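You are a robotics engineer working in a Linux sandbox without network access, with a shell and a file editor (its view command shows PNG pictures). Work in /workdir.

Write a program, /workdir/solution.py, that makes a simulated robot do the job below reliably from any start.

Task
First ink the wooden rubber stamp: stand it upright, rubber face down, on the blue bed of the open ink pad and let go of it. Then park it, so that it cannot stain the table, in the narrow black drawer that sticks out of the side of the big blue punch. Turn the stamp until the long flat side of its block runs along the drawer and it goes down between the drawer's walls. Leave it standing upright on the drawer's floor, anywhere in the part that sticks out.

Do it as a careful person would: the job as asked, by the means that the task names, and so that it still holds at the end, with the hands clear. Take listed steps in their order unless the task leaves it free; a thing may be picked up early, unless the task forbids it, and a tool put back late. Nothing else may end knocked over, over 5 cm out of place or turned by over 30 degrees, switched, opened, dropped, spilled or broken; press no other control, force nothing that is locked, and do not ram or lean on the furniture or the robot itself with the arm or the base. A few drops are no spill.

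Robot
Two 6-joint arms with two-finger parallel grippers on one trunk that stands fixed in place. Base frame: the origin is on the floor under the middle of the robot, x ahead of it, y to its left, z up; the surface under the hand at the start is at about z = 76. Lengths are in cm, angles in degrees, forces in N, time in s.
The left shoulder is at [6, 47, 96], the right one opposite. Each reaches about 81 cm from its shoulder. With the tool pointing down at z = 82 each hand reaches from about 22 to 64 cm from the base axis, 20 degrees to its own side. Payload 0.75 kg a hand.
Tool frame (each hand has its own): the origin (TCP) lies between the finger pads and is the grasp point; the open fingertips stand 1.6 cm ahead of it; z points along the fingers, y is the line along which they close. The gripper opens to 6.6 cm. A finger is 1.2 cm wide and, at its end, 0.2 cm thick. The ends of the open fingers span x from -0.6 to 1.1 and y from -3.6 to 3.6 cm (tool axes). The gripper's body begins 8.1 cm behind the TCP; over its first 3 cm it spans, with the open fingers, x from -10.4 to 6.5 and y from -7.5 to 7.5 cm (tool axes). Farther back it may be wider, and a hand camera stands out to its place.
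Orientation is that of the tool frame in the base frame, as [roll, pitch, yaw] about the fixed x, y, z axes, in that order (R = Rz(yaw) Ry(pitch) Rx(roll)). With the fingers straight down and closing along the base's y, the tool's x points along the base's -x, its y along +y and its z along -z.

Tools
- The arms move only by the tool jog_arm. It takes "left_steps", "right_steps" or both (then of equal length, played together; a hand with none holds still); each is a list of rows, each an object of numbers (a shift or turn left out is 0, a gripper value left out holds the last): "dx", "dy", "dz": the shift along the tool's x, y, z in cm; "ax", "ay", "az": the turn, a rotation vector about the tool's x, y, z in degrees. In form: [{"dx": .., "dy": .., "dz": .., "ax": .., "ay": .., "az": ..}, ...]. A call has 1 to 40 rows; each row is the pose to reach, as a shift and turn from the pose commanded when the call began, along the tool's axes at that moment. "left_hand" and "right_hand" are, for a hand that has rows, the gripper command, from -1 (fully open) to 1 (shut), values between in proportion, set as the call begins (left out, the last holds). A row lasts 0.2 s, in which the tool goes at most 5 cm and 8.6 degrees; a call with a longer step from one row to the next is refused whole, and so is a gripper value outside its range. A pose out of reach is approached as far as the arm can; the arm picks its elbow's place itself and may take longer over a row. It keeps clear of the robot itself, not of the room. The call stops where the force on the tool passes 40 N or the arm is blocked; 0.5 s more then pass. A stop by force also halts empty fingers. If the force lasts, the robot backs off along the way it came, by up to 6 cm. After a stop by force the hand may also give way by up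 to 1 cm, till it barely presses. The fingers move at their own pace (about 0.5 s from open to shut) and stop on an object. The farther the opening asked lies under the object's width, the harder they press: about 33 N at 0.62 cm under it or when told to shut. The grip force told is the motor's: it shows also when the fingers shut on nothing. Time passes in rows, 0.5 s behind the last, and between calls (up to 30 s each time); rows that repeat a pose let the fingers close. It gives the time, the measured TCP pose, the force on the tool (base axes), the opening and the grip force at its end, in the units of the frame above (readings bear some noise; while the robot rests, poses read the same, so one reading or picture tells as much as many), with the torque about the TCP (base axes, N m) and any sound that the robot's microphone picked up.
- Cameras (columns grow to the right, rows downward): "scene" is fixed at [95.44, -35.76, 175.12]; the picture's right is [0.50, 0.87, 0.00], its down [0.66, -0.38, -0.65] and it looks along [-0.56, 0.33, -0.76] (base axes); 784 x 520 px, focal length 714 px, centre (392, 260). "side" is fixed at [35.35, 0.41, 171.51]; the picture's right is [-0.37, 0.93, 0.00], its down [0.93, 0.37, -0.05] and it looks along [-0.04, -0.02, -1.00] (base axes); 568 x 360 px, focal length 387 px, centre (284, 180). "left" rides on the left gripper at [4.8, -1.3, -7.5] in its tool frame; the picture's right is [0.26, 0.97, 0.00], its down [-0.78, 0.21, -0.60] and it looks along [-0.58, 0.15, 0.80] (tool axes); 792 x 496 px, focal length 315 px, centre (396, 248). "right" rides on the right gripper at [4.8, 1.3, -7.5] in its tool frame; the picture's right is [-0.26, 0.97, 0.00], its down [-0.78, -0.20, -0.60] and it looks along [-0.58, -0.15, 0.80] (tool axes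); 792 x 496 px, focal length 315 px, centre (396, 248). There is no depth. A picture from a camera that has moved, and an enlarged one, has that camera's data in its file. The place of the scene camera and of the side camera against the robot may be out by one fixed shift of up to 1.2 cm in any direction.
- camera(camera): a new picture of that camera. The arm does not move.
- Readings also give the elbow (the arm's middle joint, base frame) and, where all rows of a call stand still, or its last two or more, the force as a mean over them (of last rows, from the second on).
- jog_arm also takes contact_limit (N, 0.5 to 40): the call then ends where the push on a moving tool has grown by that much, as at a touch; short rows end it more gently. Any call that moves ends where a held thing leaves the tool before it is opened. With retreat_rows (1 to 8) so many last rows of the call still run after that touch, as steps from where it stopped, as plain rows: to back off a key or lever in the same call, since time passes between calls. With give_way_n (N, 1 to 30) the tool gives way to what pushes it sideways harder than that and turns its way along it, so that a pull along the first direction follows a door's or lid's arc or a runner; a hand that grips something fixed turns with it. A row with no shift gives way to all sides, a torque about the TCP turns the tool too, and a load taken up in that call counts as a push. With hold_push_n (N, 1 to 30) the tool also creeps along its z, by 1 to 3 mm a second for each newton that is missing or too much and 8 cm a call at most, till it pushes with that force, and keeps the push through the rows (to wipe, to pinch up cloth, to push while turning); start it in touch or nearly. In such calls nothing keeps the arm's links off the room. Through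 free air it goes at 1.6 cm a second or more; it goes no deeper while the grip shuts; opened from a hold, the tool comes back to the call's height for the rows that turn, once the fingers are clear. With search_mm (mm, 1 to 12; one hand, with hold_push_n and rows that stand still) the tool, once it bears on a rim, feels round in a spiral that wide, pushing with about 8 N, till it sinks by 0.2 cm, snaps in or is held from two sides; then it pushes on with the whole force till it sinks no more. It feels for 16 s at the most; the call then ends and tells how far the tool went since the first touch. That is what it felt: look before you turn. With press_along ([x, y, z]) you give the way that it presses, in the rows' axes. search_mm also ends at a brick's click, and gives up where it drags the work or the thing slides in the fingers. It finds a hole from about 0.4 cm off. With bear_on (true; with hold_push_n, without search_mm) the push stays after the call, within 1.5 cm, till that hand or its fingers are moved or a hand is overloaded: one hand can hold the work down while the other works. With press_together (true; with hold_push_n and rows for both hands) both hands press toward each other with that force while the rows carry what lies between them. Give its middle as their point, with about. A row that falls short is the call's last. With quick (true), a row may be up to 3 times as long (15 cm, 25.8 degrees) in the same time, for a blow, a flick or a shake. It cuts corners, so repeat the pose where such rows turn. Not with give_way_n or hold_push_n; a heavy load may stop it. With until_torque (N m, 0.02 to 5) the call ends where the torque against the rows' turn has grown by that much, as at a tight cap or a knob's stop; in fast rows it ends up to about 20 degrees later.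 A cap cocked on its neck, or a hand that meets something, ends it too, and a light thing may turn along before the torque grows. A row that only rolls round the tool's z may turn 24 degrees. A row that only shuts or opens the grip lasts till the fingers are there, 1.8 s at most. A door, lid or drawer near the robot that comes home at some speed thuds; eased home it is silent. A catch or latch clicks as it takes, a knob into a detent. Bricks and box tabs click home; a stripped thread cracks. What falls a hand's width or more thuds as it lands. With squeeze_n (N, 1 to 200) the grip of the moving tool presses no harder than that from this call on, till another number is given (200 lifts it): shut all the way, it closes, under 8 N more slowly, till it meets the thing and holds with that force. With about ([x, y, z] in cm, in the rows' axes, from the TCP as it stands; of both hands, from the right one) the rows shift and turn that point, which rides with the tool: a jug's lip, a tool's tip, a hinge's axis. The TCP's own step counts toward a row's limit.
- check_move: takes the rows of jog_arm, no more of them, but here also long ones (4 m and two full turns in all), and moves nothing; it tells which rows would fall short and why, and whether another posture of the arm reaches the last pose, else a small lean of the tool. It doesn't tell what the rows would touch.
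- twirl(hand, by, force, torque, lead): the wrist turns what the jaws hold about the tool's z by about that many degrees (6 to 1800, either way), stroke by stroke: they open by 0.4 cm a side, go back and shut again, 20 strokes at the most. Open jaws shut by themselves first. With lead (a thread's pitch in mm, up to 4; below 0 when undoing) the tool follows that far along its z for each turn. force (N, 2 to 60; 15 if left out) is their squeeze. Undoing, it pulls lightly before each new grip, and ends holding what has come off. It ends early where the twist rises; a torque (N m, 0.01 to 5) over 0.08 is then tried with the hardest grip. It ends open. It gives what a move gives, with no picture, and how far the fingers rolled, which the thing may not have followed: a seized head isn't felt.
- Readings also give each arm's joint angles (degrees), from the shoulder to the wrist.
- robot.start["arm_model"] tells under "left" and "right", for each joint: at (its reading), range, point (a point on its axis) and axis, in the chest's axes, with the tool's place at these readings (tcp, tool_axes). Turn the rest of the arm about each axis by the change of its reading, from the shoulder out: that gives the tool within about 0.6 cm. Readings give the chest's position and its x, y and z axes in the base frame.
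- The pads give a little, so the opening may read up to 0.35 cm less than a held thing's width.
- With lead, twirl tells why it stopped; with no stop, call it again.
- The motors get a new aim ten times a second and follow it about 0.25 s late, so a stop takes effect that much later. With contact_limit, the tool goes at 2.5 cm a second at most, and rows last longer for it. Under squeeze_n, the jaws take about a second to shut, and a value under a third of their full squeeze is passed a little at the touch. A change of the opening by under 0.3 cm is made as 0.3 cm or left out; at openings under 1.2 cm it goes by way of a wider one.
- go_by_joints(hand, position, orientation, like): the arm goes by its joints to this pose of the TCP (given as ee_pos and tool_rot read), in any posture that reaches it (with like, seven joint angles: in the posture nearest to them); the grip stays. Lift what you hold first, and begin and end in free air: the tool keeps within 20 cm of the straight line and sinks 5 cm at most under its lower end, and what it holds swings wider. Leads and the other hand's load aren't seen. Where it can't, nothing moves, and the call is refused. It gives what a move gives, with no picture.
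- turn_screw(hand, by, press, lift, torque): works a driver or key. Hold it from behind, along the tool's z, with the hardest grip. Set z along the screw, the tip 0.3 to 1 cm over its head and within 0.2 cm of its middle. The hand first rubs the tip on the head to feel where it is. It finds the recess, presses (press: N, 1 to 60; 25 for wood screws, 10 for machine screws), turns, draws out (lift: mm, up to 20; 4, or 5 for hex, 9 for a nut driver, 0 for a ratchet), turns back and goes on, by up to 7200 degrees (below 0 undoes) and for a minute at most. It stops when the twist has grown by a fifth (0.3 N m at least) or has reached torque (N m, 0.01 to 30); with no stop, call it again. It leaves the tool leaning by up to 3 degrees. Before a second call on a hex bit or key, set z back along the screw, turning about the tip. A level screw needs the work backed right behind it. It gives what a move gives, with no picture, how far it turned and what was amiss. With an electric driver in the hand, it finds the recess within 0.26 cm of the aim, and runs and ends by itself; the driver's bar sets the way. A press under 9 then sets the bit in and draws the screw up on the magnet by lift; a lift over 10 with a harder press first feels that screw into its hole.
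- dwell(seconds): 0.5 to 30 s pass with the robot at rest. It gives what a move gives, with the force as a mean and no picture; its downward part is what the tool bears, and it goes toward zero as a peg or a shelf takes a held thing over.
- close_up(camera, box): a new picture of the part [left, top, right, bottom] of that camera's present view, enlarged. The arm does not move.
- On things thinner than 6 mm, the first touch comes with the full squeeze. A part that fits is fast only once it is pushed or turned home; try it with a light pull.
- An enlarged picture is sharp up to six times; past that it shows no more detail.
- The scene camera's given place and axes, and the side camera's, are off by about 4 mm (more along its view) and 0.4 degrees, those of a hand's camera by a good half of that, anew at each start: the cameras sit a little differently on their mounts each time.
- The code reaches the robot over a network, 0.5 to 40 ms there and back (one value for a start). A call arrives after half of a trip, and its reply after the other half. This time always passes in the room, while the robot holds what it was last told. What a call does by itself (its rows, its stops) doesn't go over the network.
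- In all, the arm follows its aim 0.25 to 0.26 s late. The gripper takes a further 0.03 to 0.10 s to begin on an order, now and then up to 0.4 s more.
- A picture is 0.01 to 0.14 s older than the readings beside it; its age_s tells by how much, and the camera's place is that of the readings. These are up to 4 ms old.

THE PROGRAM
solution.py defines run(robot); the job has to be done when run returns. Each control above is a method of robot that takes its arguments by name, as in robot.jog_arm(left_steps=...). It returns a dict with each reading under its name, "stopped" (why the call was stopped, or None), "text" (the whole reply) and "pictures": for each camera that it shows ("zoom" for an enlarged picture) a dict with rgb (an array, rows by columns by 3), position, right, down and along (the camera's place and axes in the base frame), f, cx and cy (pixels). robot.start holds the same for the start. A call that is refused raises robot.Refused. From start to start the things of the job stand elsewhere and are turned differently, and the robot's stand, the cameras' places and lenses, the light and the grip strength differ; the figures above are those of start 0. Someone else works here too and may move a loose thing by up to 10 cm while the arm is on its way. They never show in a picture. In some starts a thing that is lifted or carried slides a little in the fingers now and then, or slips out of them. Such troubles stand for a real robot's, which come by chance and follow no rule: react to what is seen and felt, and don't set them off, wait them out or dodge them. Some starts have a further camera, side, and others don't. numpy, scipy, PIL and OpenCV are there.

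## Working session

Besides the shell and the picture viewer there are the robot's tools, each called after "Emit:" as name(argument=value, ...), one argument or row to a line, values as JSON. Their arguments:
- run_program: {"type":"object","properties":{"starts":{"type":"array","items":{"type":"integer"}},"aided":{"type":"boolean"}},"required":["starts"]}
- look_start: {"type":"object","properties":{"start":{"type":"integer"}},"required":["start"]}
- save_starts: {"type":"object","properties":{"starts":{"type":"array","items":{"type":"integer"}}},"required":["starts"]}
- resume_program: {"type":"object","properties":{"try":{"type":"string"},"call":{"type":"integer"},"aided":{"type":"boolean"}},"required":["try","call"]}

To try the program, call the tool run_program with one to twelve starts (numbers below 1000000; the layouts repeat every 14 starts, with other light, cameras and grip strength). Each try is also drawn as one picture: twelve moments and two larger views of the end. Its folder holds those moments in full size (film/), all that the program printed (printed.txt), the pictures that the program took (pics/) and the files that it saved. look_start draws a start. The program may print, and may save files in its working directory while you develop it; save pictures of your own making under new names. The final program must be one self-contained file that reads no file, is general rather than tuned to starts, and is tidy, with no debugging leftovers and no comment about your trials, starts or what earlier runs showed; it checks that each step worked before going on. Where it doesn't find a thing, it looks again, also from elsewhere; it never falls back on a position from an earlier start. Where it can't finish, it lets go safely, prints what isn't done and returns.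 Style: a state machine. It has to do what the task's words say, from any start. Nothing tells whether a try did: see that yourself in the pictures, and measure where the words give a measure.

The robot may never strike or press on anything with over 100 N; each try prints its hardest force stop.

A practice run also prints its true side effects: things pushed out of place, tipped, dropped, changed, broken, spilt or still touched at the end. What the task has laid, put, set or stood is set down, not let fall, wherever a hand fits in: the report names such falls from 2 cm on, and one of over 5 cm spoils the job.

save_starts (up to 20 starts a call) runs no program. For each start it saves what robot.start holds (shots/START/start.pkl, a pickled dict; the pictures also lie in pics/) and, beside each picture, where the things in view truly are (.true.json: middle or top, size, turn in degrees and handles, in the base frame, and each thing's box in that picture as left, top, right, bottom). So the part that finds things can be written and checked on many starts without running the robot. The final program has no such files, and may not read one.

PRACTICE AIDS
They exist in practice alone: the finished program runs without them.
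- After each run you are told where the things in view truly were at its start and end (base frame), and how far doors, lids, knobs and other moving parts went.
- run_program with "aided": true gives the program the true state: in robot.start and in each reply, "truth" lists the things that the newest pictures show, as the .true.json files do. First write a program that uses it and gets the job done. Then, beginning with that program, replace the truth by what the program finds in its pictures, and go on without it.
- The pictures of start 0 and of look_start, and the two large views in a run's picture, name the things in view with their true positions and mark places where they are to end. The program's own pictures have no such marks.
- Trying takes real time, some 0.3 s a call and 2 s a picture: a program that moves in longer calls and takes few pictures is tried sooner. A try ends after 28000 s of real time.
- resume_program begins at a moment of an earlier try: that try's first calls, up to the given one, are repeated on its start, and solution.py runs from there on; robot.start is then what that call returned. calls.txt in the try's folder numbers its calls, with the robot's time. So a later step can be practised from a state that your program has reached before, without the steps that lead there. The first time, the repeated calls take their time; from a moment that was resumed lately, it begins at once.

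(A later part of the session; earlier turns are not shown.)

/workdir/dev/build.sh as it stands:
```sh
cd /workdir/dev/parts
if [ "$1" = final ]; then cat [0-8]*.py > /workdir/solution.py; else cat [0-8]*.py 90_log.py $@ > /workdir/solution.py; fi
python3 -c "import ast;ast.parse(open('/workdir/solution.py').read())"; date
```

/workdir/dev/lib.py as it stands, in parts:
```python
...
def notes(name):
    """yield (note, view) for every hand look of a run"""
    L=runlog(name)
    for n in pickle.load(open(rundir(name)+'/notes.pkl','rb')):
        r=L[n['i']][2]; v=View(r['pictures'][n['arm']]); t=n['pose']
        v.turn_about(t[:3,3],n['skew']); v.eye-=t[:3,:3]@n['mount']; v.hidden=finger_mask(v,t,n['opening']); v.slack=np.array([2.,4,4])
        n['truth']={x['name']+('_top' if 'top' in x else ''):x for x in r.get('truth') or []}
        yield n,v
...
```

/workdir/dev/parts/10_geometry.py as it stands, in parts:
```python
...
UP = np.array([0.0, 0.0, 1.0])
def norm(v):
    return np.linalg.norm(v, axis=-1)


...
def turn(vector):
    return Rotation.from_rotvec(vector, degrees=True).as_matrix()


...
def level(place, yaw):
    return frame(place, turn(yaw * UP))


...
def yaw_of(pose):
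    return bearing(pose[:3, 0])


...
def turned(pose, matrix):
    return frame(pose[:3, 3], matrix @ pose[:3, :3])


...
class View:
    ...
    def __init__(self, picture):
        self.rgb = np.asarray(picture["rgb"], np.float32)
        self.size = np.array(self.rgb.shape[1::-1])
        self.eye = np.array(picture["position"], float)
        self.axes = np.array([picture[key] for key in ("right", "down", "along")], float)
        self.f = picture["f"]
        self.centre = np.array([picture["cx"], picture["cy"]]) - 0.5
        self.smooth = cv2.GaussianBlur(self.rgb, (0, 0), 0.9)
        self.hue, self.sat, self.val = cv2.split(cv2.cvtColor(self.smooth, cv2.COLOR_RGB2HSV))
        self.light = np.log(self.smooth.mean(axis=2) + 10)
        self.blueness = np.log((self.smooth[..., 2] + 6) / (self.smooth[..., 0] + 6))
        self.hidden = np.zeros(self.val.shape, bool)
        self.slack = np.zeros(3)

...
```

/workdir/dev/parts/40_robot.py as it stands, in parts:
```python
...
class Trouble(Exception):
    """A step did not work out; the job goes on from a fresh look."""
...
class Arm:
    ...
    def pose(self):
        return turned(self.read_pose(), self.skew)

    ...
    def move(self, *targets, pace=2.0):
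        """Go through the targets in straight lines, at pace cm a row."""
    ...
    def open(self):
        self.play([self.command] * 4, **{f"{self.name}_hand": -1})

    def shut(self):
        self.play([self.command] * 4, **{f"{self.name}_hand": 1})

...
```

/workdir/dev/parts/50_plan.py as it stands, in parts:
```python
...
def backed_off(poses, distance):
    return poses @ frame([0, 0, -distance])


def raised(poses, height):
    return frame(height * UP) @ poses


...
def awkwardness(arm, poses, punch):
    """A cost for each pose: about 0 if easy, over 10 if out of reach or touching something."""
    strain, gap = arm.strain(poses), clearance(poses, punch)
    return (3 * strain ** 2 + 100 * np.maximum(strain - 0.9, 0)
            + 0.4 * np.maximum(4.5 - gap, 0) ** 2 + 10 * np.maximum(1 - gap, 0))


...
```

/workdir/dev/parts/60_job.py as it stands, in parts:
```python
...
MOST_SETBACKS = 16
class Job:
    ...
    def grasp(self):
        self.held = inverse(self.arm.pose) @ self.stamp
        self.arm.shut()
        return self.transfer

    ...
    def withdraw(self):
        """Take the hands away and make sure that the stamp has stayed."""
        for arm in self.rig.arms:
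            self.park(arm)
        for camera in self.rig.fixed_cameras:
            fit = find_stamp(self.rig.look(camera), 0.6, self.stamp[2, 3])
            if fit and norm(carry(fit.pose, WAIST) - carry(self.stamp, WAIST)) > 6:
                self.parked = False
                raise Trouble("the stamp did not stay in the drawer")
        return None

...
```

Emit:
run_program(
  starts=[1000,1001,1002,1003,1004,1005,1006,1007,1008,1009,1010,1011],
)

```text
start 1000: the program ran to its end; ended at 77 s after 70 calls; force stops 0; side effects: none; picture: runs/013_start1000/film.png
truly, at the start (base frame, cm): rubber stamp middle [22.6, -39.6, 79.9], turned -135.0 degrees; ink pad top [29.3, -22.1, 77.4], turned 147.0 degrees; punch drawer top [54.9, -28.8, 77.8], turned -135.0 degrees; upper rubber roller middle [34.6, -60.1, 85.1], turned to -0.0 degrees (shut 0.0, open 360.0); lower rubber roller middle [34.6, -60.1, 80.7], turned to -0.0 degrees (shut 0.0, open 360.0); coil roller middle [36.1, -61.5, 81.6], turned -135.0 degrees; ink pad middle [27.3, -25.2, 76.8], turned 147.0 degrees; roller switch middle [32.5, -73.5, 87.9], turned to -13.0 degrees (shut -13.0, open 13.0); chad drawer middle [53.8, -29.9, 78.2], slid to 12.0 (shut 0.0, open 12.0)
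truly, at the end (base frame, cm): rubber stamp middle [46.7, -37.1, 81.7], turned 45.0 degrees; ink pad top [29.3, -22.1, 77.4], turned 147.0 degrees; punch drawer top [54.9, -28.8, 77.8], turned -135.0 degrees; upper rubber roller middle [34.6, -60.1, 85.1], turned to -0.0 degrees (shut 0.0, open 360.0); lower rubber roller middle [34.6, -60.1, 80.7], turned to -0.0 degrees (shut 0.0, open 360.0); coil roller middle [36.1, -61.5, 81.6], turned -135.0 degrees; roller switch middle [32.5, -73.5, 87.9], turned to -13.0 degrees (shut -13.0, open 13.0); ink pad middle [27.3, -25.1, 76.8], turned 147.0 degrees; chad drawer middle [53.9, -29.9, 78.2], slid to 11.97 (shut 0.0, open 12.0); punch lever middle [67.9, -24.0, 101.9], turned to -0.0 degrees (shut 0.0, open 62.0); glue stick middle [67.9, -59.4, 80.8], turned -135.0 degrees; coil roller cord middle [50.7, -79.1, 77.1]
truly, parts that move: upper rubber roller turns from 0 (shut) to 360 (open) degrees: -0 at the start, -0 to -0 on the way, -0 at the end; lower rubber roller turns from 0 (shut) to 360 (open) degrees: -0 at the start, -0 to -0 on the way, -0 at the end; roller switch turns from -13 (shut) to 13 (open) degrees: -13 at the start, -13 to -13 on the way, -13 at the end; chad drawer slides from 0 (shut) to 120 (open) mm: 120 at the start, 119.7 to 120 on the way, 119.7 at the end; punch lever turns from 0 (shut) to 62 (open) degrees: -0 at the start, -0 to -0 on the way, -0 at the end
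END inked True parked True []

start 1001: the program ran to its end; ended at 86 s after 70 calls; force stops 0; side effects: none; picture: runs/013_start1001/film.png
truly, at the start (base frame, cm): rubber stamp middle [39.0, -7.0, 79.9], turned -90.0 degrees; ink pad top [26.6, 2.0, 77.4], turned -3.0 degrees; punch drawer top [54.2, 23.4, 77.8], turned -90.0 degrees; sponge middle [31.0, -22.0, 77.6]; chad drawer middle [54.2, 21.9, 78.2], slid to 12.0 (shut 0.0, open 12.0); upper rubber roller middle [62.0, -13.0, 85.1], turned to -0.0 degrees (shut 0.0, open 360.0); ink pad middle [26.8, 5.6, 76.8], turned -3.0 degrees; lower rubber roller middle [62.0, -13.0, 80.7], turned to -0.0 degrees (shut 0.0, open 360.0); coil punch middle [50.0, 36.0, 81.6], turned -90.0 degrees; punch lever middle [60.0, 36.0, 101.9], turned to -0.0 degrees (shut 0.0, open 62.0); coil roller middle [64.0, -13.0, 81.6], turned -90.0 degrees; roller switch middle [70.0, -24.0, 87.9], turned to -13.0 degrees (shut -13.0, open 13.0)
truly, at the end (base frame, cm): rubber stamp middle [54.3, 11.9, 81.7], turned 88.0 degrees; ink pad top [26.6, 2.0, 77.4], turned -3.0 degrees; punch drawer top [54.2, 23.4, 77.8], turned -90.0 degrees; punch lever middle [60.0, 36.0, 101.9], turned to -0.0 degrees (shut 0.0, open 62.0); coil punch middle [50.0, 36.0, 81.6], turned -90.0 degrees; sponge middle [31.0, -22.0, 77.6]; chad drawer middle [54.2, 21.9, 78.2], slid to 12.0 (shut 0.0, open 12.0); shoe box middle [51.3, 77.2, 81.6], turned -93.0 degrees
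truly, parts that move: chad drawer slides from 0 (shut) to 120 (open) mm: 120 at the start, 120 to 120 on the way, 120 at the end; upper rubber roller turns from 0 (shut) to 360 (open) degrees: -0 at the start, -0 to -0 on the way, -0 at the end; lower rubber roller turns from 0 (shut) to 360 (open) degrees: -0 at the start, -0 to -0 on the way, -0 at the end; punch lever turns from 0 (shut) to 62 (open) degrees: -0 at the start, -0 to -0 on the way, -0 at the end; roller switch turns from -13 (shut) to 13 (open) degrees: -13 at the start, -13 to -13 on the way, -13 at the end
END inked True parked True []

start 1002: the program ran to its end; ended at 74 s after 69 calls; force stops 0; side effects: none; picture: runs/013_start1002/film.png
truly, at the start (base frame, cm): rubber stamp middle [39.0, -7.0, 79.9], turned -90.0 degrees; ink pad top [40.0, 10.7, 77.4], turned -150.0 degrees; punch drawer top [54.2, 23.4, 77.8], turned -90.0 degrees; punch lever middle [60.0, 36.0, 101.9], turned to -0.0 degrees (shut 0.0, open 62.0); sponge middle [31.0, -22.0, 77.6]; upper rubber roller middle [62.0, -13.0, 85.1], turned to -0.0 degrees (shut 0.0, open 360.0); coil punch middle [50.0, 36.0, 81.6], turned -90.0 degrees; lower rubber roller middle [62.0, -13.0, 80.7], turned to -0.0 degrees (shut 0.0, open 360.0); ink pad middle [41.8, 7.6, 76.8], turned -150.0 degrees; chad drawer middle [54.2, 21.9, 78.2], slid to 12.0 (shut 0.0, open 12.0); coil roller middle [64.0, -13.0, 81.6], turned -90.0 degrees; roller switch middle [70.0, -24.0, 87.9], turned to -13.0 degrees (shut -13.0, open 13.0)
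truly, at the end (base frame, cm): rubber stamp middle [54.5, 11.3, 81.7], turned -91.0 degrees; ink pad top [40.0, 10.7, 77.4], turned -150.0 degrees; punch drawer top [54.2, 23.4, 77.8], turned -90.0 degrees; punch lever middle [60.0, 36.0, 101.9], turned to -0.0 degrees (shut 0.0, open 62.0); coil punch middle [50.0, 36.0, 81.6], turned -90.0 degrees; sponge middle [31.0, -22.0, 77.6]; chad drawer middle [54.2, 21.9, 78.2], slid to 12.0 (shut 0.0, open 12.0); shoe box middle [51.3, 77.2, 81.6], turned -93.0 degrees
truly, parts that move: punch lever turns from 0 (shut) to 62 (open) degrees: -0 at the start, -0 to -0 on the way, -0 at the end; upper rubber roller turns from 0 (shut) to 360 (open) degrees: -0 at the start, -0 to -0 on the way, -0 at the end; lower rubber roller turns from 0 (shut) to 360 (open) degrees: -0 at the start, -0 to -0 on the way, -0 at the end; chad drawer slides from 0 (shut) to 120 (open) mm: 120 at the start, 120 to 120 on the way, 120 at the end; roller switch turns from -13 (shut) to 13 (open) degrees: -13 at the start, -13 to -13 on the way, -13 at the end
END inked True parked True []

start 1003: the program ran to its end; ended at 82 s after 70 calls; force stops 0; side effects: none; picture: runs/013_start1003/film.png
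truly, at the start (base frame, cm): rubber stamp middle [39.0, -12.0, 79.9], turned -90.0 degrees; ink pad top [31.9, -0.3, 77.4], turned 51.0 degrees; punch drawer top [54.2, 18.4, 77.8], turned -90.0 degrees; sponge middle [31.0, -27.0, 77.6]; upper rubber roller middle [62.0, -18.0, 85.1], turned to -0.0 degrees (shut 0.0, open 360.0); ink pad middle [29.1, 2.0, 76.8], turned 51.0 degrees; lower rubber roller middle [62.0, -18.0, 80.7], turned to -0.0 degrees (shut 0.0, open 360.0); punch lever middle [60.0, 31.0, 101.9], turned to -0.0 degrees (shut 0.0, open 62.0); coil roller middle [64.0, -18.0, 81.6], turned -90.0 degrees; chad drawer middle [54.2, 16.9, 78.2], slid to 12.0 (shut 0.0, open 12.0); roller switch middle [69.9, -29.0, 87.9], turned to -13.0 degrees (shut -13.0, open 13.0); coil punch middle [50.0, 31.0, 81.6], turned -90.0 degrees
truly, at the end (base frame, cm): rubber stamp middle [54.2, 6.5, 81.7], turned -90.0 degrees; ink pad top [31.9, -0.3, 77.4], turned 51.0 degrees; punch drawer top [54.2, 18.4, 77.8], turned -90.0 degrees; sponge middle [31.0, -27.0, 77.6]; punch lever middle [60.0, 31.0, 101.9], turned to -0.0 degrees (shut 0.0, open 62.0); coil punch middle [50.0, 31.0, 81.6], turned -90.0 degrees; chad drawer middle [54.2, 16.9, 78.2], slid to 12.0 (shut 0.0, open 12.0); roller switch middle [69.9, -29.0, 87.9], turned to -13.0 degrees (shut -13.0, open 13.0); upper rubber roller middle [62.0, -18.0, 85.1], turned to -0.0 degrees (shut 0.0, open 360.0)
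truly, parts that move: upper rubber roller turns from 0 (shut) to 360 (open) degrees: -0 at the start, -0 to -0 on the way, -0 at the end; lower rubber roller turns from 0 (shut) to 360 (open) degrees: -0 at the start, -0 to -0 on the way, -0 at the end; punch lever turns from 0 (shut) to 62 (open) degrees: -0 at the start, -0 to -0 on the way, -0 at the end; chad drawer slides from 0 (shut) to 120 (open) mm: 120 at the start, 120 to 120 on the way, 120 at the end; roller switch turns from -13 (shut) to 13 (open) degrees: -13 at the start, -13 to -13 on the way, -13 at the end
END inked True parked True []

start 1004: the program ran to its end; ended at 78 s after 66 calls; force stops 0; side effects: none; picture: runs/013_start1004/film.png
truly, at the start (base frame, cm): rubber stamp middle [44.0, -12.0, 79.9], turned -90.0 degrees; ink pad top [47.6, 5.2, 77.4], turned 108.0 degrees; punch drawer top [59.2, 18.4, 77.8], turned -90.0 degrees; sponge middle [36.0, -27.0, 77.6]; ink pad middle [44.1, 4.1, 76.8], turned 108.0 degrees; chad drawer middle [59.2, 16.9, 78.2], slid to 12.0 (shut 0.0, open 12.0); upper rubber roller middle [67.0, -18.0, 85.1], turned to -0.0 degrees (shut 0.0, open 360.0); coil punch middle [55.0, 31.0, 81.6], turned -90.0 degrees; punch lever middle [65.0, 31.0, 101.9], turned to -0.0 degrees (shut 0.0, open 62.0); lower rubber roller middle [67.0, -18.0, 80.7], turned to -0.0 degrees (shut 0.0, open 360.0); coil roller middle [69.0, -18.0, 81.6], turned -90.0 degrees; roller switch middle [74.9, -29.0, 87.9], turned to -13.0 degrees (shut -13.0, open 13.0)
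truly, at the end (base frame, cm): rubber stamp middle [59.6, 6.8, 81.7], turned -91.0 degrees; ink pad top [47.6, 5.2, 77.4], turned 108.0 degrees; punch drawer top [59.2, 18.4, 77.8], turned -90.0 degrees; sponge middle [36.0, -27.0, 77.6]; coil punch middle [55.0, 31.0, 81.6], turned -90.0 degrees; punch lever middle [65.0, 31.0, 101.9], turned to -0.0 degrees (shut 0.0, open 62.0); shoe box middle [56.3, 72.2, 81.6], turned -93.0 degrees
truly, parts that move: chad drawer slides from 0 (shut) to 120 (open) mm: 120 at the start, 120 to 120 on the way, 120 at the end; upper rubber roller turns from 0 (shut) to 360 (open) degrees: -0 at the start, -0 to -0 on the way, -0 at the end; punch lever turns from 0 (shut) to 62 (open) degrees: -0 at the start, -0 to -0 on the way, -0 at the end; lower rubber roller turns from 0 (shut) to 360 (open) degrees: -0 at the start, -0 to -0 on the way, -0 at the end; roller switch turns from -13 (shut) to 13 (open) degrees: -13 at the start, -13 to -13 on the way, -13 at the end
END inked True parked True []

start 1005: the program ran to its end; ended at 82 s after 70 calls; force stops 0; side effects: none; picture: runs/013_start1005/film.png
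truly, at the start (base frame, cm): rubber stamp middle [39.0, -12.0, 79.9], turned -90.0 degrees; ink pad top [32.2, -1.3, 77.4], turned 28.0 degrees; punch drawer top [54.2, 18.4, 77.8], turned -90.0 degrees; chad drawer middle [54.2, 16.9, 78.2], slid to 12.0 (shut 0.0, open 12.0); punch lever middle [60.0, 31.0, 101.9], turned to -0.0 degrees (shut 0.0, open 62.0); coil punch middle [50.0, 31.0, 81.6], turned -90.0 degrees; sponge middle [31.0, -27.0, 77.6]; ink pad middle [30.5, 1.9, 76.8], turned 28.0 degrees; upper rubber roller middle [62.0, -18.0, 85.1], turned to -0.0 degrees (shut 0.0, open 360.0); lower rubber roller middle [62.0, -18.0, 80.7], turned to -0.0 degrees (shut 0.0, open 360.0); coil roller middle [64.0, -18.0, 81.6], turned -90.0 degrees; roller switch middle [69.9, -29.0, 87.9], turned to -13.0 degrees (shut -13.0, open 13.0)
truly, at the end (base frame, cm): rubber stamp middle [54.6, 6.7, 81.7], turned -91.0 degrees; ink pad top [32.2, -1.3, 77.4], turned 28.0 degrees; punch drawer top [54.2, 18.4, 77.8], turned -90.0 degrees; sponge middle [31.0, -27.0, 77.6]; punch lever middle [60.0, 31.0, 101.9], turned to -0.0 degrees (shut 0.0, open 62.0); coil punch middle [50.0, 31.0, 81.6], turned -90.0 degrees; shoe box middle [51.3, 72.2, 81.6], turned -93.0 degrees; chad drawer middle [54.2, 16.9, 78.2], slid to 12.0 (shut 0.0, open 12.0); binding coil middle [52.0, 78.8, 77.8], turned -93.0 degrees; roller switch middle [69.9, -29.0, 87.9], turned to -13.0 degrees (shut -13.0, open 13.0)
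truly, parts that move: chad drawer slides from 0 (shut) to 120 (open) mm: 120 at the start, 120 to 120 on the way, 120 at the end; punch lever turns from 0 (shut) to 62 (open) degrees: -0 at the start, -0 to -0 on the way, -0 at the end; upper rubber roller turns from 0 (shut) to 360 (open) degrees: -0 at the start, -0 to -0 on the way, -0 at the end; lower rubber roller turns from 0 (shut) to 360 (open) degrees: -0 at the start, -0 to -0 on the way, -0 at the end; roller switch turns from -13 (shut) to 13 (open) degrees: -13 at the start, -13 to -13 on the way, -13 at the end
END inked True parked True []

start 1006: the program ran to its end; ended at 86 s after 74 calls; force stops 0; side effects: none; picture: runs/013_start1006/film.png
truly, at the start (base frame, cm): rubber stamp middle [39.0, -12.0, 79.9], turned -90.0 degrees; ink pad top [31.6, 4.0, 77.4], turned 176.0 degrees; punch drawer top [54.2, 18.4, 77.8], turned -90.0 degrees; ink pad middle [31.4, 0.4, 76.8], turned 176.0 degrees; sponge middle [31.0, -27.0, 77.6]; chad drawer middle [54.2, 16.9, 78.2], slid to 12.0 (shut 0.0, open 12.0); upper rubber roller middle [62.0, -18.0, 85.1], turned to -0.0 degrees (shut 0.0, open 360.0); coil punch middle [50.0, 31.0, 81.6], turned -90.0 degrees; punch lever middle [60.0, 31.0, 101.9], turned to -0.0 degrees (shut 0.0, open 62.0); lower rubber roller middle [62.0, -18.0, 80.7], turned to -0.0 degrees (shut 0.0, open 360.0); roller switch middle [70.0, -29.0, 87.9], turned to -13.0 degrees (shut -13.0, open 13.0); coil roller middle [64.0, -18.0, 81.6], turned -90.0 degrees
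truly, at the end (base frame, cm): rubber stamp middle [54.3, 7.1, 81.7], turned 90.0 degrees; ink pad top [31.6, 4.0, 77.4], turned 176.0 degrees; punch drawer top [54.2, 18.4, 77.8], turned -90.0 degrees; sponge middle [31.0, -27.0, 77.6]; punch lever middle [60.0, 31.0, 101.9], turned to -0.0 degrees (shut 0.0, open 62.0); coil punch middle [50.0, 31.0, 81.6], turned -90.0 degrees; shoe box middle [51.3, 72.2, 81.6], turned -93.0 degrees; chad drawer middle [54.2, 16.9, 78.2], slid to 12.0 (shut 0.0, open 12.0); roller switch middle [70.0, -29.0, 87.9], turned to -13.0 degrees (shut -13.0, open 13.0)
truly, parts that move: chad drawer slides from 0 (shut) to 120 (open) mm: 120 at the start, 120 to 120 on the way, 120 at the end; upper rubber roller turns from 0 (shut) to 360 (open) degrees: -0 at the start, -0 to -0 on the way, -0 at the end; punch lever turns from 0 (shut) to 62 (open) degrees: -0 at the start, -0 to -0 on the way, -0 at the end; lower rubber roller turns from 0 (shut) to 360 (open) degrees: -0 at the start, -0 to -0 on the way, -0 at the end; roller switch turns from -13 (shut) to 13 (open) degrees: -13 at the start, -13 to -13 on the way, -13 at the end
END inked True parked True []

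start 1007: the program ran to its end; ended at 84 s after 71 calls; force stops 0; side effects: none; picture: runs/013_start1007/film.png
truly, at the start (base frame, cm): rubber stamp middle [39.0, -7.0, 79.9], turned -90.0 degrees; ink pad top [32.0, 9.7, 77.4], turned -113.0 degrees; punch drawer top [54.2, 23.4, 77.8], turned -90.0 degrees; sponge middle [31.0, -22.0, 77.6]; ink pad middle [35.3, 8.3, 76.8], turned -113.0 degrees; punch lever middle [60.0, 36.0, 101.9], turned to -0.0 degrees (shut 0.0, open 62.0); chad drawer middle [54.2, 21.9, 78.2], slid to 12.0 (shut 0.0, open 12.0); upper rubber roller middle [62.0, -13.0, 85.1], turned to -0.0 degrees (shut 0.0, open 360.0); coil punch middle [50.0, 36.0, 81.6], turned -90.0 degrees; lower rubber roller middle [62.0, -13.0, 80.7], turned to -0.0 degrees (shut 0.0, open 360.0); coil roller middle [64.0, -13.0, 81.6], turned -90.0 degrees; roller switch middle [70.0, -24.0, 87.9], turned to -13.0 degrees (shut -13.0, open 13.0)
truly, at the end (base frame, cm): rubber stamp middle [54.3, 11.3, 81.7], turned -91.0 degrees; ink pad top [32.0, 9.7, 77.4], turned -113.0 degrees; punch drawer top [54.2, 23.4, 77.8], turned -90.0 degrees; punch lever middle [60.0, 36.0, 101.9], turned to -0.0 degrees (shut 0.0, open 62.0); coil punch middle [50.0, 36.0, 81.6], turned -90.0 degrees; sponge middle [31.0, -22.0, 77.6]; chad drawer middle [54.2, 21.9, 78.2], slid to 12.0 (shut 0.0, open 12.0); shoe box middle [51.3, 77.2, 81.6], turned -93.0 degrees
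truly, parts that move: punch lever turns from 0 (shut) to 62 (open) degrees: -0 at the start, -0 to -0 on the way, -0 at the end; chad drawer slides from 0 (shut) to 120 (open) mm: 120 at the start, 120 to 120 on the way, 120 at the end; upper rubber roller turns from 0 (shut) to 360 (open) degrees: -0 at the start, -0 to -0 on the way, -0 at the end; lower rubber roller turns from 0 (shut) to 360 (open) degrees: -0 at the start, -0 to -0 on the way, -0 at the end; roller switch turns from -13 (shut) to 13 (open) degrees: -13 at the start, -13 to -13 on the way, -13 at the end
END inked True parked True []

start 1008: the program ran to its end; ended at 82 s after 65 calls; force stops 0; side effects: none; picture: runs/013_start1008/film.png
truly, at the start (base frame, cm): rubber stamp middle [39.0, -12.0, 79.9], turned -90.0 degrees; ink pad top [28.5, 0.0, 77.4], turned -9.0 degrees; punch drawer top [54.2, 18.4, 77.8], turned -90.0 degrees; sponge middle [31.0, -27.0, 77.6]; ink pad middle [29.1, 3.6, 76.8], turned -9.0 degrees; punch lever middle [60.0, 31.0, 101.9], turned to -0.0 degrees (shut 0.0, open 62.0); chad drawer middle [54.2, 16.9, 78.2], slid to 12.0 (shut 0.0, open 12.0); upper rubber roller middle [62.0, -18.0, 85.1], turned to -0.0 degrees (shut 0.0, open 360.0); coil punch middle [50.0, 31.0, 81.6], turned -90.0 degrees; lower rubber roller middle [62.0, -18.0, 80.7], turned to -0.0 degrees (shut 0.0, open 360.0); coil roller middle [64.0, -18.0, 81.6], turned -90.0 degrees; roller switch middle [69.9, -29.0, 87.9], turned to -13.0 degrees (shut -13.0, open 13.0)
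truly, at the end (base frame, cm): rubber stamp middle [54.5, 6.8, 81.7], turned 89.0 degrees; ink pad top [28.5, 0.0, 77.4], turned -9.0 degrees; punch drawer top [54.2, 18.4, 77.8], turned -90.0 degrees; sponge middle [31.0, -27.0, 77.6]; punch lever middle [60.0, 31.0, 101.9], turned to -0.0 degrees (shut 0.0, open 62.0); coil punch middle [50.0, 31.0, 81.6], turned -90.0 degrees; shoe box middle [51.3, 72.2, 81.6], turned -93.0 degrees; chad drawer middle [54.2, 16.9, 78.2], slid to 12.0 (shut 0.0, open 12.0); roller switch middle [69.9, -29.0, 87.9], turned to -13.0 degrees (shut -13.0, open 13.0); upper rubber roller middle [62.0, -18.0, 85.1], turned to -0.0 degrees (shut 0.0, open 360.0)
truly, parts that move: punch lever turns from 0 (shut) to 62 (open) degrees: -0 at the start, -0 to -0 on the way, -0 at the end; chad drawer slides from 0 (shut) to 120 (open) mm: 120 at the start, 120 to 120 on the way, 120 at the end; upper rubber roller turns from 0 (shut) to 360 (open) degrees: -0 at the start, -0 to -0 on the way, -0 at the end; lower rubber roller turns from 0 (shut) to 360 (open) degrees: -0 at the start, -0 to -0 on the way, -0 at the end; roller switch turns from -13 (shut) to 13 (open) degrees: -13 at the start, -13 to -13 on the way, -13 at the end
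END inked True parked True []

start 1009: the program ran to its end; ended at 83 s after 71 calls; force stops 0; side effects: none; picture: runs/013_start1009/film.png
truly, at the start (base frame, cm): rubber stamp middle [39.0, -7.0, 79.9], turned -90.0 degrees; ink pad top [27.9, 9.7, 77.4], turned -128.0 degrees; punch drawer top [54.2, 23.4, 77.8], turned -90.0 degrees; punch lever middle [60.0, 36.0, 101.9], turned to -0.0 degrees (shut 0.0, open 62.0); chad drawer middle [54.2, 21.9, 78.2], slid to 12.0 (shut 0.0, open 12.0); coil punch middle [50.0, 36.0, 81.6], turned -90.0 degrees; ink pad middle [30.8, 7.5, 76.8], turned -128.0 degrees; sponge middle [31.0, -22.0, 77.6]; upper rubber roller middle [62.0, -13.0, 85.1], turned to -0.0 degrees (shut 0.0, open 360.0); lower rubber roller middle [62.0, -13.0, 80.7], turned to -0.0 degrees (shut 0.0, open 360.0)
truly, at the end (base frame, cm): rubber stamp middle [54.2, 11.3, 81.7], turned -91.0 degrees; ink pad top [27.9, 9.7, 77.4], turned -128.0 degrees; punch drawer top [54.2, 23.4, 77.8], turned -90.0 degrees; punch lever middle [60.0, 36.0, 101.9], turned to -0.0 degrees (shut 0.0, open 62.0); coil punch middle [50.0, 36.0, 81.6], turned -90.0 degrees; sponge middle [31.0, -22.0, 77.6]; chad drawer middle [54.2, 21.9, 78.2], slid to 12.0 (shut 0.0, open 12.0)
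truly, parts that move: punch lever turns from 0 (shut) to 62 (open) degrees: -0 at the start, -0 to -0 on the way, -0 at the end; chad drawer slides from 0 (shut) to 120 (open) mm: 120 at the start, 120 to 120 on the way, 120 at the end; upper rubber roller turns from 0 (shut) to 360 (open) degrees: -0 at the start, -0 to -0 on the way, -0 at the end; lower rubber roller turns from 0 (shut) to 360 (open) degrees: -0 at the start, -0 to -0 on the way, -0 at the end; roller switch turns from -13 (shut) to 13 (open) degrees: -13 at the start, -13 to -13 on the way, -13 at the end
END inked True parked True []

start 1010: the program ran to its end; ended at 80 s after 72 calls; force stops 0; side effects: none; picture: runs/013_start1010/film.png
truly, at the start (base frame, cm): rubber stamp middle [39.0, -17.0, 79.9], turned -90.0 degrees; ink pad top [32.1, -0.7, 77.4], turned -136.0 degrees; punch drawer top [54.2, 13.4, 77.8], turned -90.0 degrees; ink pad middle [34.6, -3.3, 76.8], turned -136.0 degrees; sponge middle [31.0, -32.0, 77.6]; upper rubber roller middle [62.0, -23.0, 85.1], turned to -0.0 degrees (shut 0.0, open 360.0); chad drawer middle [54.2, 11.9, 78.2], slid to 12.0 (shut 0.0, open 12.0); punch lever middle [60.0, 26.0, 101.9], turned to -0.0 degrees (shut 0.0, open 62.0); lower rubber roller middle [62.0, -23.0, 80.7], turned to -0.0 degrees (shut 0.0, open 360.0); coil punch middle [50.0, 26.0, 81.6], turned -90.0 degrees; coil roller middle [64.0, -23.0, 81.6], turned -90.0 degrees; roller switch middle [70.0, -34.0, 87.9], turned to -13.0 degrees (shut -13.0, open 13.0)
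truly, at the end (base frame, cm): rubber stamp middle [54.4, 1.7, 81.7], turned -91.0 degrees; ink pad top [32.1, -0.7, 77.4], turned -136.0 degrees; punch drawer top [54.2, 13.4, 77.8], turned -90.0 degrees; sponge middle [31.0, -32.0, 77.6]; binding coil middle [50.7, 60.9, 77.8], turned -93.0 degrees; shoe box middle [51.3, 67.2, 81.6], turned -93.0 degrees; binding coil middle [51.5, 65.2, 77.8], turned -93.0 degrees; punch lever middle [60.0, 26.0, 101.9], turned to -0.0 degrees (shut 0.0, open 62.0); coil punch middle [50.0, 26.0, 81.6], turned -90.0 degrees; binding coil middle [51.1, 69.5, 77.8], turned -93.0 degrees; binding coil middle [51.9, 73.8, 77.8], turned -93.0 degrees; upper rubber roller middle [62.0, -23.0, 85.1], turned to -0.0 degrees (shut 0.0, open 360.0); roller switch middle [70.0, -34.0, 87.9], turned to -13.0 degrees (shut -13.0, open 13.0); lower rubber roller middle [62.0, -23.0, 80.7], turned to -0.0 degrees (shut 0.0, open 360.0)
truly, parts that move: upper rubber roller turns from 0 (shut) to 360 (open) degrees: -0 at the start, -0 to -0 on the way, -0 at the end; chad drawer slides from 0 (shut) to 120 (open) mm: 120 at the start, 120 to 120 on the way, 120 at the end; punch lever turns from 0 (shut) to 62 (open) degrees: -0 at the start, -0 to -0 on the way, -0 at the end; lower rubber roller turns from 0 (shut) to 360 (open) degrees: -0 at the start, -0 to -0 on the way, -0 at the end; roller switch turns from -13 (shut) to 13 (open) degrees: -13 at the start, -13 to -13 on the way, -13 at the end
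END inked True parked True []

start 1011: the program ran to its end; ended at 82 s after 70 calls; force stops 0; side effects: none; picture: runs/013_start1011/film.png
truly, at the start (base frame, cm): rubber stamp middle [39.0, -12.0, 79.9], turned -90.0 degrees; ink pad top [34.0, 2.7, 77.4], turned 89.0 degrees; punch drawer top [54.2, 18.4, 77.8], turned -90.0 degrees; chad drawer middle [54.2, 16.9, 78.2], slid to 12.0 (shut 0.0, open 12.0); ink pad middle [30.4, 2.8, 76.8], turned 89.0 degrees; punch lever middle [60.0, 31.0, 101.9], turned to -0.0 degrees (shut 0.0, open 62.0); coil punch middle [50.0, 31.0, 81.6], turned -90.0 degrees; sponge middle [31.0, -27.0, 77.6]; upper rubber roller middle [62.0, -18.0, 85.1], turned to -0.0 degrees (shut 0.0, open 360.0); lower rubber roller middle [62.0, -18.0, 80.7], turned to -0.0 degrees (shut 0.0, open 360.0); coil roller middle [64.0, -18.0, 81.6], turned -90.0 degrees; roller switch middle [69.9, -29.0, 87.9], turned to -13.0 degrees (shut -13.0, open 13.0)
truly, at the end (base frame, cm): rubber stamp middle [54.5, 6.4, 81.7], turned -90.0 degrees; ink pad top [34.0, 2.7, 77.4], turned 89.0 degrees; punch drawer top [54.2, 18.4, 77.8], turned -90.0 degrees; sponge middle [31.0, -27.0, 77.6]; punch lever middle [60.0, 31.0, 101.9], turned to -0.0 degrees (shut 0.0, open 62.0); coil punch middle [50.0, 31.0, 81.6], turned -90.0 degrees; chad drawer middle [54.2, 16.9, 78.2], slid to 12.0 (shut 0.0, open 12.0); roller switch middle [69.9, -29.0, 87.9], turned to -13.0 degrees (shut -13.0, open 13.0)
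truly, parts that move: chad drawer slides from 0 (shut) to 120 (open) mm: 120 at the start, 120 to 120 on the way, 120 at the end; punch lever turns from 0 (shut) to 62 (open) degrees: -0 at the start, -0 to -0 on the way, -0 at the end; upper rubber roller turns from 0 (shut) to 360 (open) degrees: -0 at the start, -0 to -0 on the way, -0 at the end; lower rubber roller turns from 0 (shut) to 360 (open) degrees: -0 at the start, -0 to -0 on the way, -0 at the end; roller switch turns from -13 (shut) to 13 (open) degrees: -13 at the start, -13 to -13 on the way, -13 at the end
END inked True parked True []
```

```bash
cd /workdir/dev; cat > slide.py <<'E'
import sys,glob,re,numpy as np
for d in sorted(sum((glob.glob(f'/workdir/runs/{a}*') for a in sys.argv[1:]),[])):
    try: t=open(d+'/log.txt').read()
    except Exception: continue
    out=[]
    for seg in t.split('GRASP')[1:]:
        H=np.array([[float(x) for x in (m[0]+' '+m[1]+' '+m[2]).split()] for m in re.findall(r'held \[(.*?)\] axis \[(.*?)\] open ([\d.]+)',seg)])
        if len(H): out.append('pos %.2f ang %.1f open %.2f-%.2f'%(np.linalg.norm(H[:,:3]-H[0,:3],axis=1).max(),np.degrees(np.linalg.norm(H[:,3:6]-H[0,3:6],axis=1).max()),H[:,6].min(),H[:,6].max()))
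    F=np.array([[float(x) for x in m.split()] for m in re.findall(r'find_stamp \[(.*?)\]',t)])
    print(d.split('/')[-1],'first-look shift %.1f'%np.linalg.norm((F[1]-F[0])[:2]) if len(F)>1 else '',' | '.join(out))
E
python3 slide.py 012 013
```

```text
012_start14 first-look shift 1.1 pos 0.43 ang 1.4 open 2.75-2.75 | pos 0.33 ang 5.8 open 2.71-2.71
012_start15 first-look shift 0.8 pos 0.19 ang 1.4 open 2.67-2.67 | pos 0.10 ang 0.6 open 2.65-2.65
012_start16 first-look shift 1.4 pos 0.18 ang 1.1 open 2.71-2.71 | pos 0.15 ang 0.8 open 2.64-2.64
012_start17 first-look shift 0.6 pos 0.11 ang 3.3 open 2.72-2.72 | pos 0.06 ang 0.6 open 2.69-2.69
012_start18 first-look shift 1.2 pos 0.27 ang 1.4 open 2.68-2.72 | pos 0.20 ang 1.3 open 2.72-2.72
012_start19 first-look shift 0.8 pos 0.18 ang 1.0 open 2.68-2.68 | pos 0.09 ang 0.6 open 2.66-2.66
012_start8 first-look shift 0.2 pos 0.17 ang 1.0 open 2.67-2.67 | pos 0.13 ang 0.8 open 2.67-2.67
012_start9 first-look shift 0.5 pos 0.19 ang 2.1 open 2.69-2.69 | pos 0.07 ang 0.8 open 2.69-2.69
013_start1000 first-look shift 3.2 pos 0.11 ang 6.2 open 2.62-2.65 | pos 0.21 ang 1.7 open 2.67-2.67
013_start1001 first-look shift 1.3 pos 0.25 ang 5.4 open 2.69-2.69 | pos 0.22 ang 1.9 open 2.66-2.66
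013_start1002 first-look shift 1.6 pos 0.18 ang 1.4 open 2.70-2.70 | pos 0.15 ang 1.4 open 2.68-2.68
013_start1003 first-look shift 2.1 pos 0.38 ang 3.5 open 2.62-2.66 | pos 0.11 ang 0.8 open 2.67-2.69
013_start1004 first-look shift 0.5 pos 0.33 ang 5.8 open 2.70-2.74 | pos 0.14 ang 0.6 open 2.66-2.66
013_start1005 first-look shift 0.6 pos 0.45 ang 3.5 open 2.61-2.61 | pos 0.14 ang 0.8 open 2.65-2.65
013_start1006 first-look shift 0.9 pos 0.17 ang 1.4 open 2.69-2.69 | pos 0.23 ang 2.6 open 2.65-2.65
013_start1007 first-look shift 0.1 pos 0.13 ang 0.8 open 2.66-2.66 | pos 0.10 ang 1.0 open 2.62-2.62
013_start1008 first-look shift 0.9 pos 0.24 ang 1.8 open 2.67-2.67 | pos 0.27 ang 4.9 open 2.73-2.75
013_start1009 first-look shift 1.4 pos 0.23 ang 1.3 open 2.65-2.66 | pos 0.09 ang 0.6 open 2.67-2.67
013_start1010 first-look shift 1.8 pos 0.27 ang 3.1 open 2.65-2.65 | pos 0.21 ang 0.8 open 2.65-2.65
013_start1011 first-look shift 0.3 pos 0.18 ang 0.8 open 2.70-2.70 | pos 0.05 ang 0.6 open 2.63-2.63
```

View /workdir/runs/013_start1003/film.png

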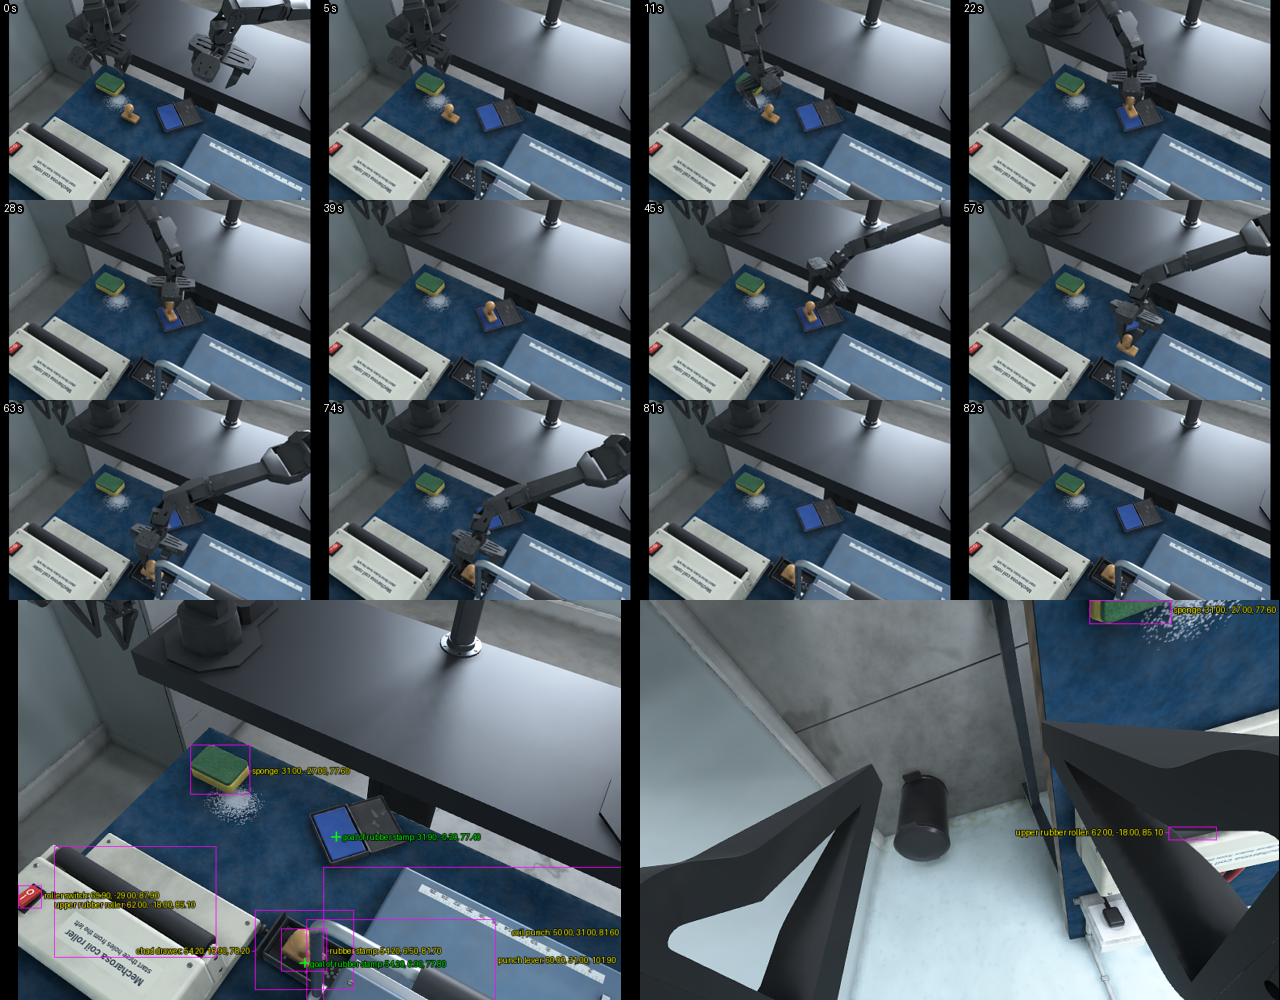

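```bash
cd /workdir/dev; cat > parts/95_inject.py <<'E'


# practice-only fault injector
_KINDS = KINDS
_run_logged = run
def _inject(robot):
    import zlib
    rng = np.random.default_rng(zlib.crc32(repr(robot.start['left_ee_pos']).encode() + repr(robot.start['pictures']['scene']['position']).encode()) + SEED)
    kind = _KINDS[rng.integers(len(_KINDS))]; said = [kind]
    def jolt(pose):
        a, r, y = rng.uniform(0, 360), rng.uniform(3, 10), rng.uniform(-25, 25)
        said.append('%.0fcm@%.0f' % (r, a)); print('   INJECT', said)
        return level(pose[:3, 3] + turn(a * UP) @ [r, 0, 0], yaw_of(pose) + y)
    def before(name, nth, action):
        f = getattr(Job, name); n = [0]
        def g(self):
            n[0] += 1
            if n[0] == nth: action(self)
            return f(self)
        g.__name__ = name; setattr(Job, name, g)
    def drop_in_next_carry(job, tip):
        arm = job.arm; move = arm.move
        def m(*targets, pace=2.0):
            if len(targets) < 5: return move(*targets, pace=pace)
            del arm.move
            k = int(rng.integers(1, len(targets))); said.append('k=%d' % k); print('   INJECT', said)
            move(*targets[:k], pace=pace); here = arm.command
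            if tip:
                a = rng.uniform(0, 360); said.append('tip@%.0f' % a)
                best = min((turned(here, turn(turn(b * UP) @ [42, 0, 0])) for b in (a, a + 90, a + 180, a + 270)), key=lambda p: awkwardness(arm, p, job.drawer.punch) + rng.uniform(0, 3))
                move(best)
            arm.open(); move(backed_off(arm.command, 3)); arm.shut(); move(*[raised(t, 3) for t in targets[k:]], pace=pace)
        arm.move = m
    if kind == 'stamp': before('choose', 1, lambda j: setattr(j, 'stamp', jolt(j.stamp)))
    if kind == 'pad': before('choose', 1, lambda j: setattr(j.bed, 'pose', jolt(j.bed.pose)))
    if kind in ('drop1', 'drop2', 'tip1', 'tip2'): before('transfer', int(kind[-1]), lambda j: drop_in_next_carry(j, kind[0] == 't'))
    if kind == 'blind': before('survey', 1, lambda j: setattr(j.rig, 'fixed_cameras', []))
    if kind.startswith('quit'):
        def quit_(j):
            j.setbacks += ['x'] * MOST_SETBACKS; raise Trouble('injected')
        before(kind[5:-1], int(kind[-1]), quit_)
    return said
def run(robot):
    said = _inject(robot)
    _run_logged(robot); print(said)
E
cat > inj.sh <<'E'
# usage: sh inj.sh SEED kind kind ...
cd /workdir/dev; seed=$1; shift
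k=$(python3 -c "import sys;print(sys.argv[1:])" "$@")
sed -e "s/= KINDS/= $k/" -e "s/SEED/$seed/" parts/95_inject.py > /tmp/inj.py
sh build.sh /tmp/inj.py
E
sh inj.sh 0 stamp pad
```

```text
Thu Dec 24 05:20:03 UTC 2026
```

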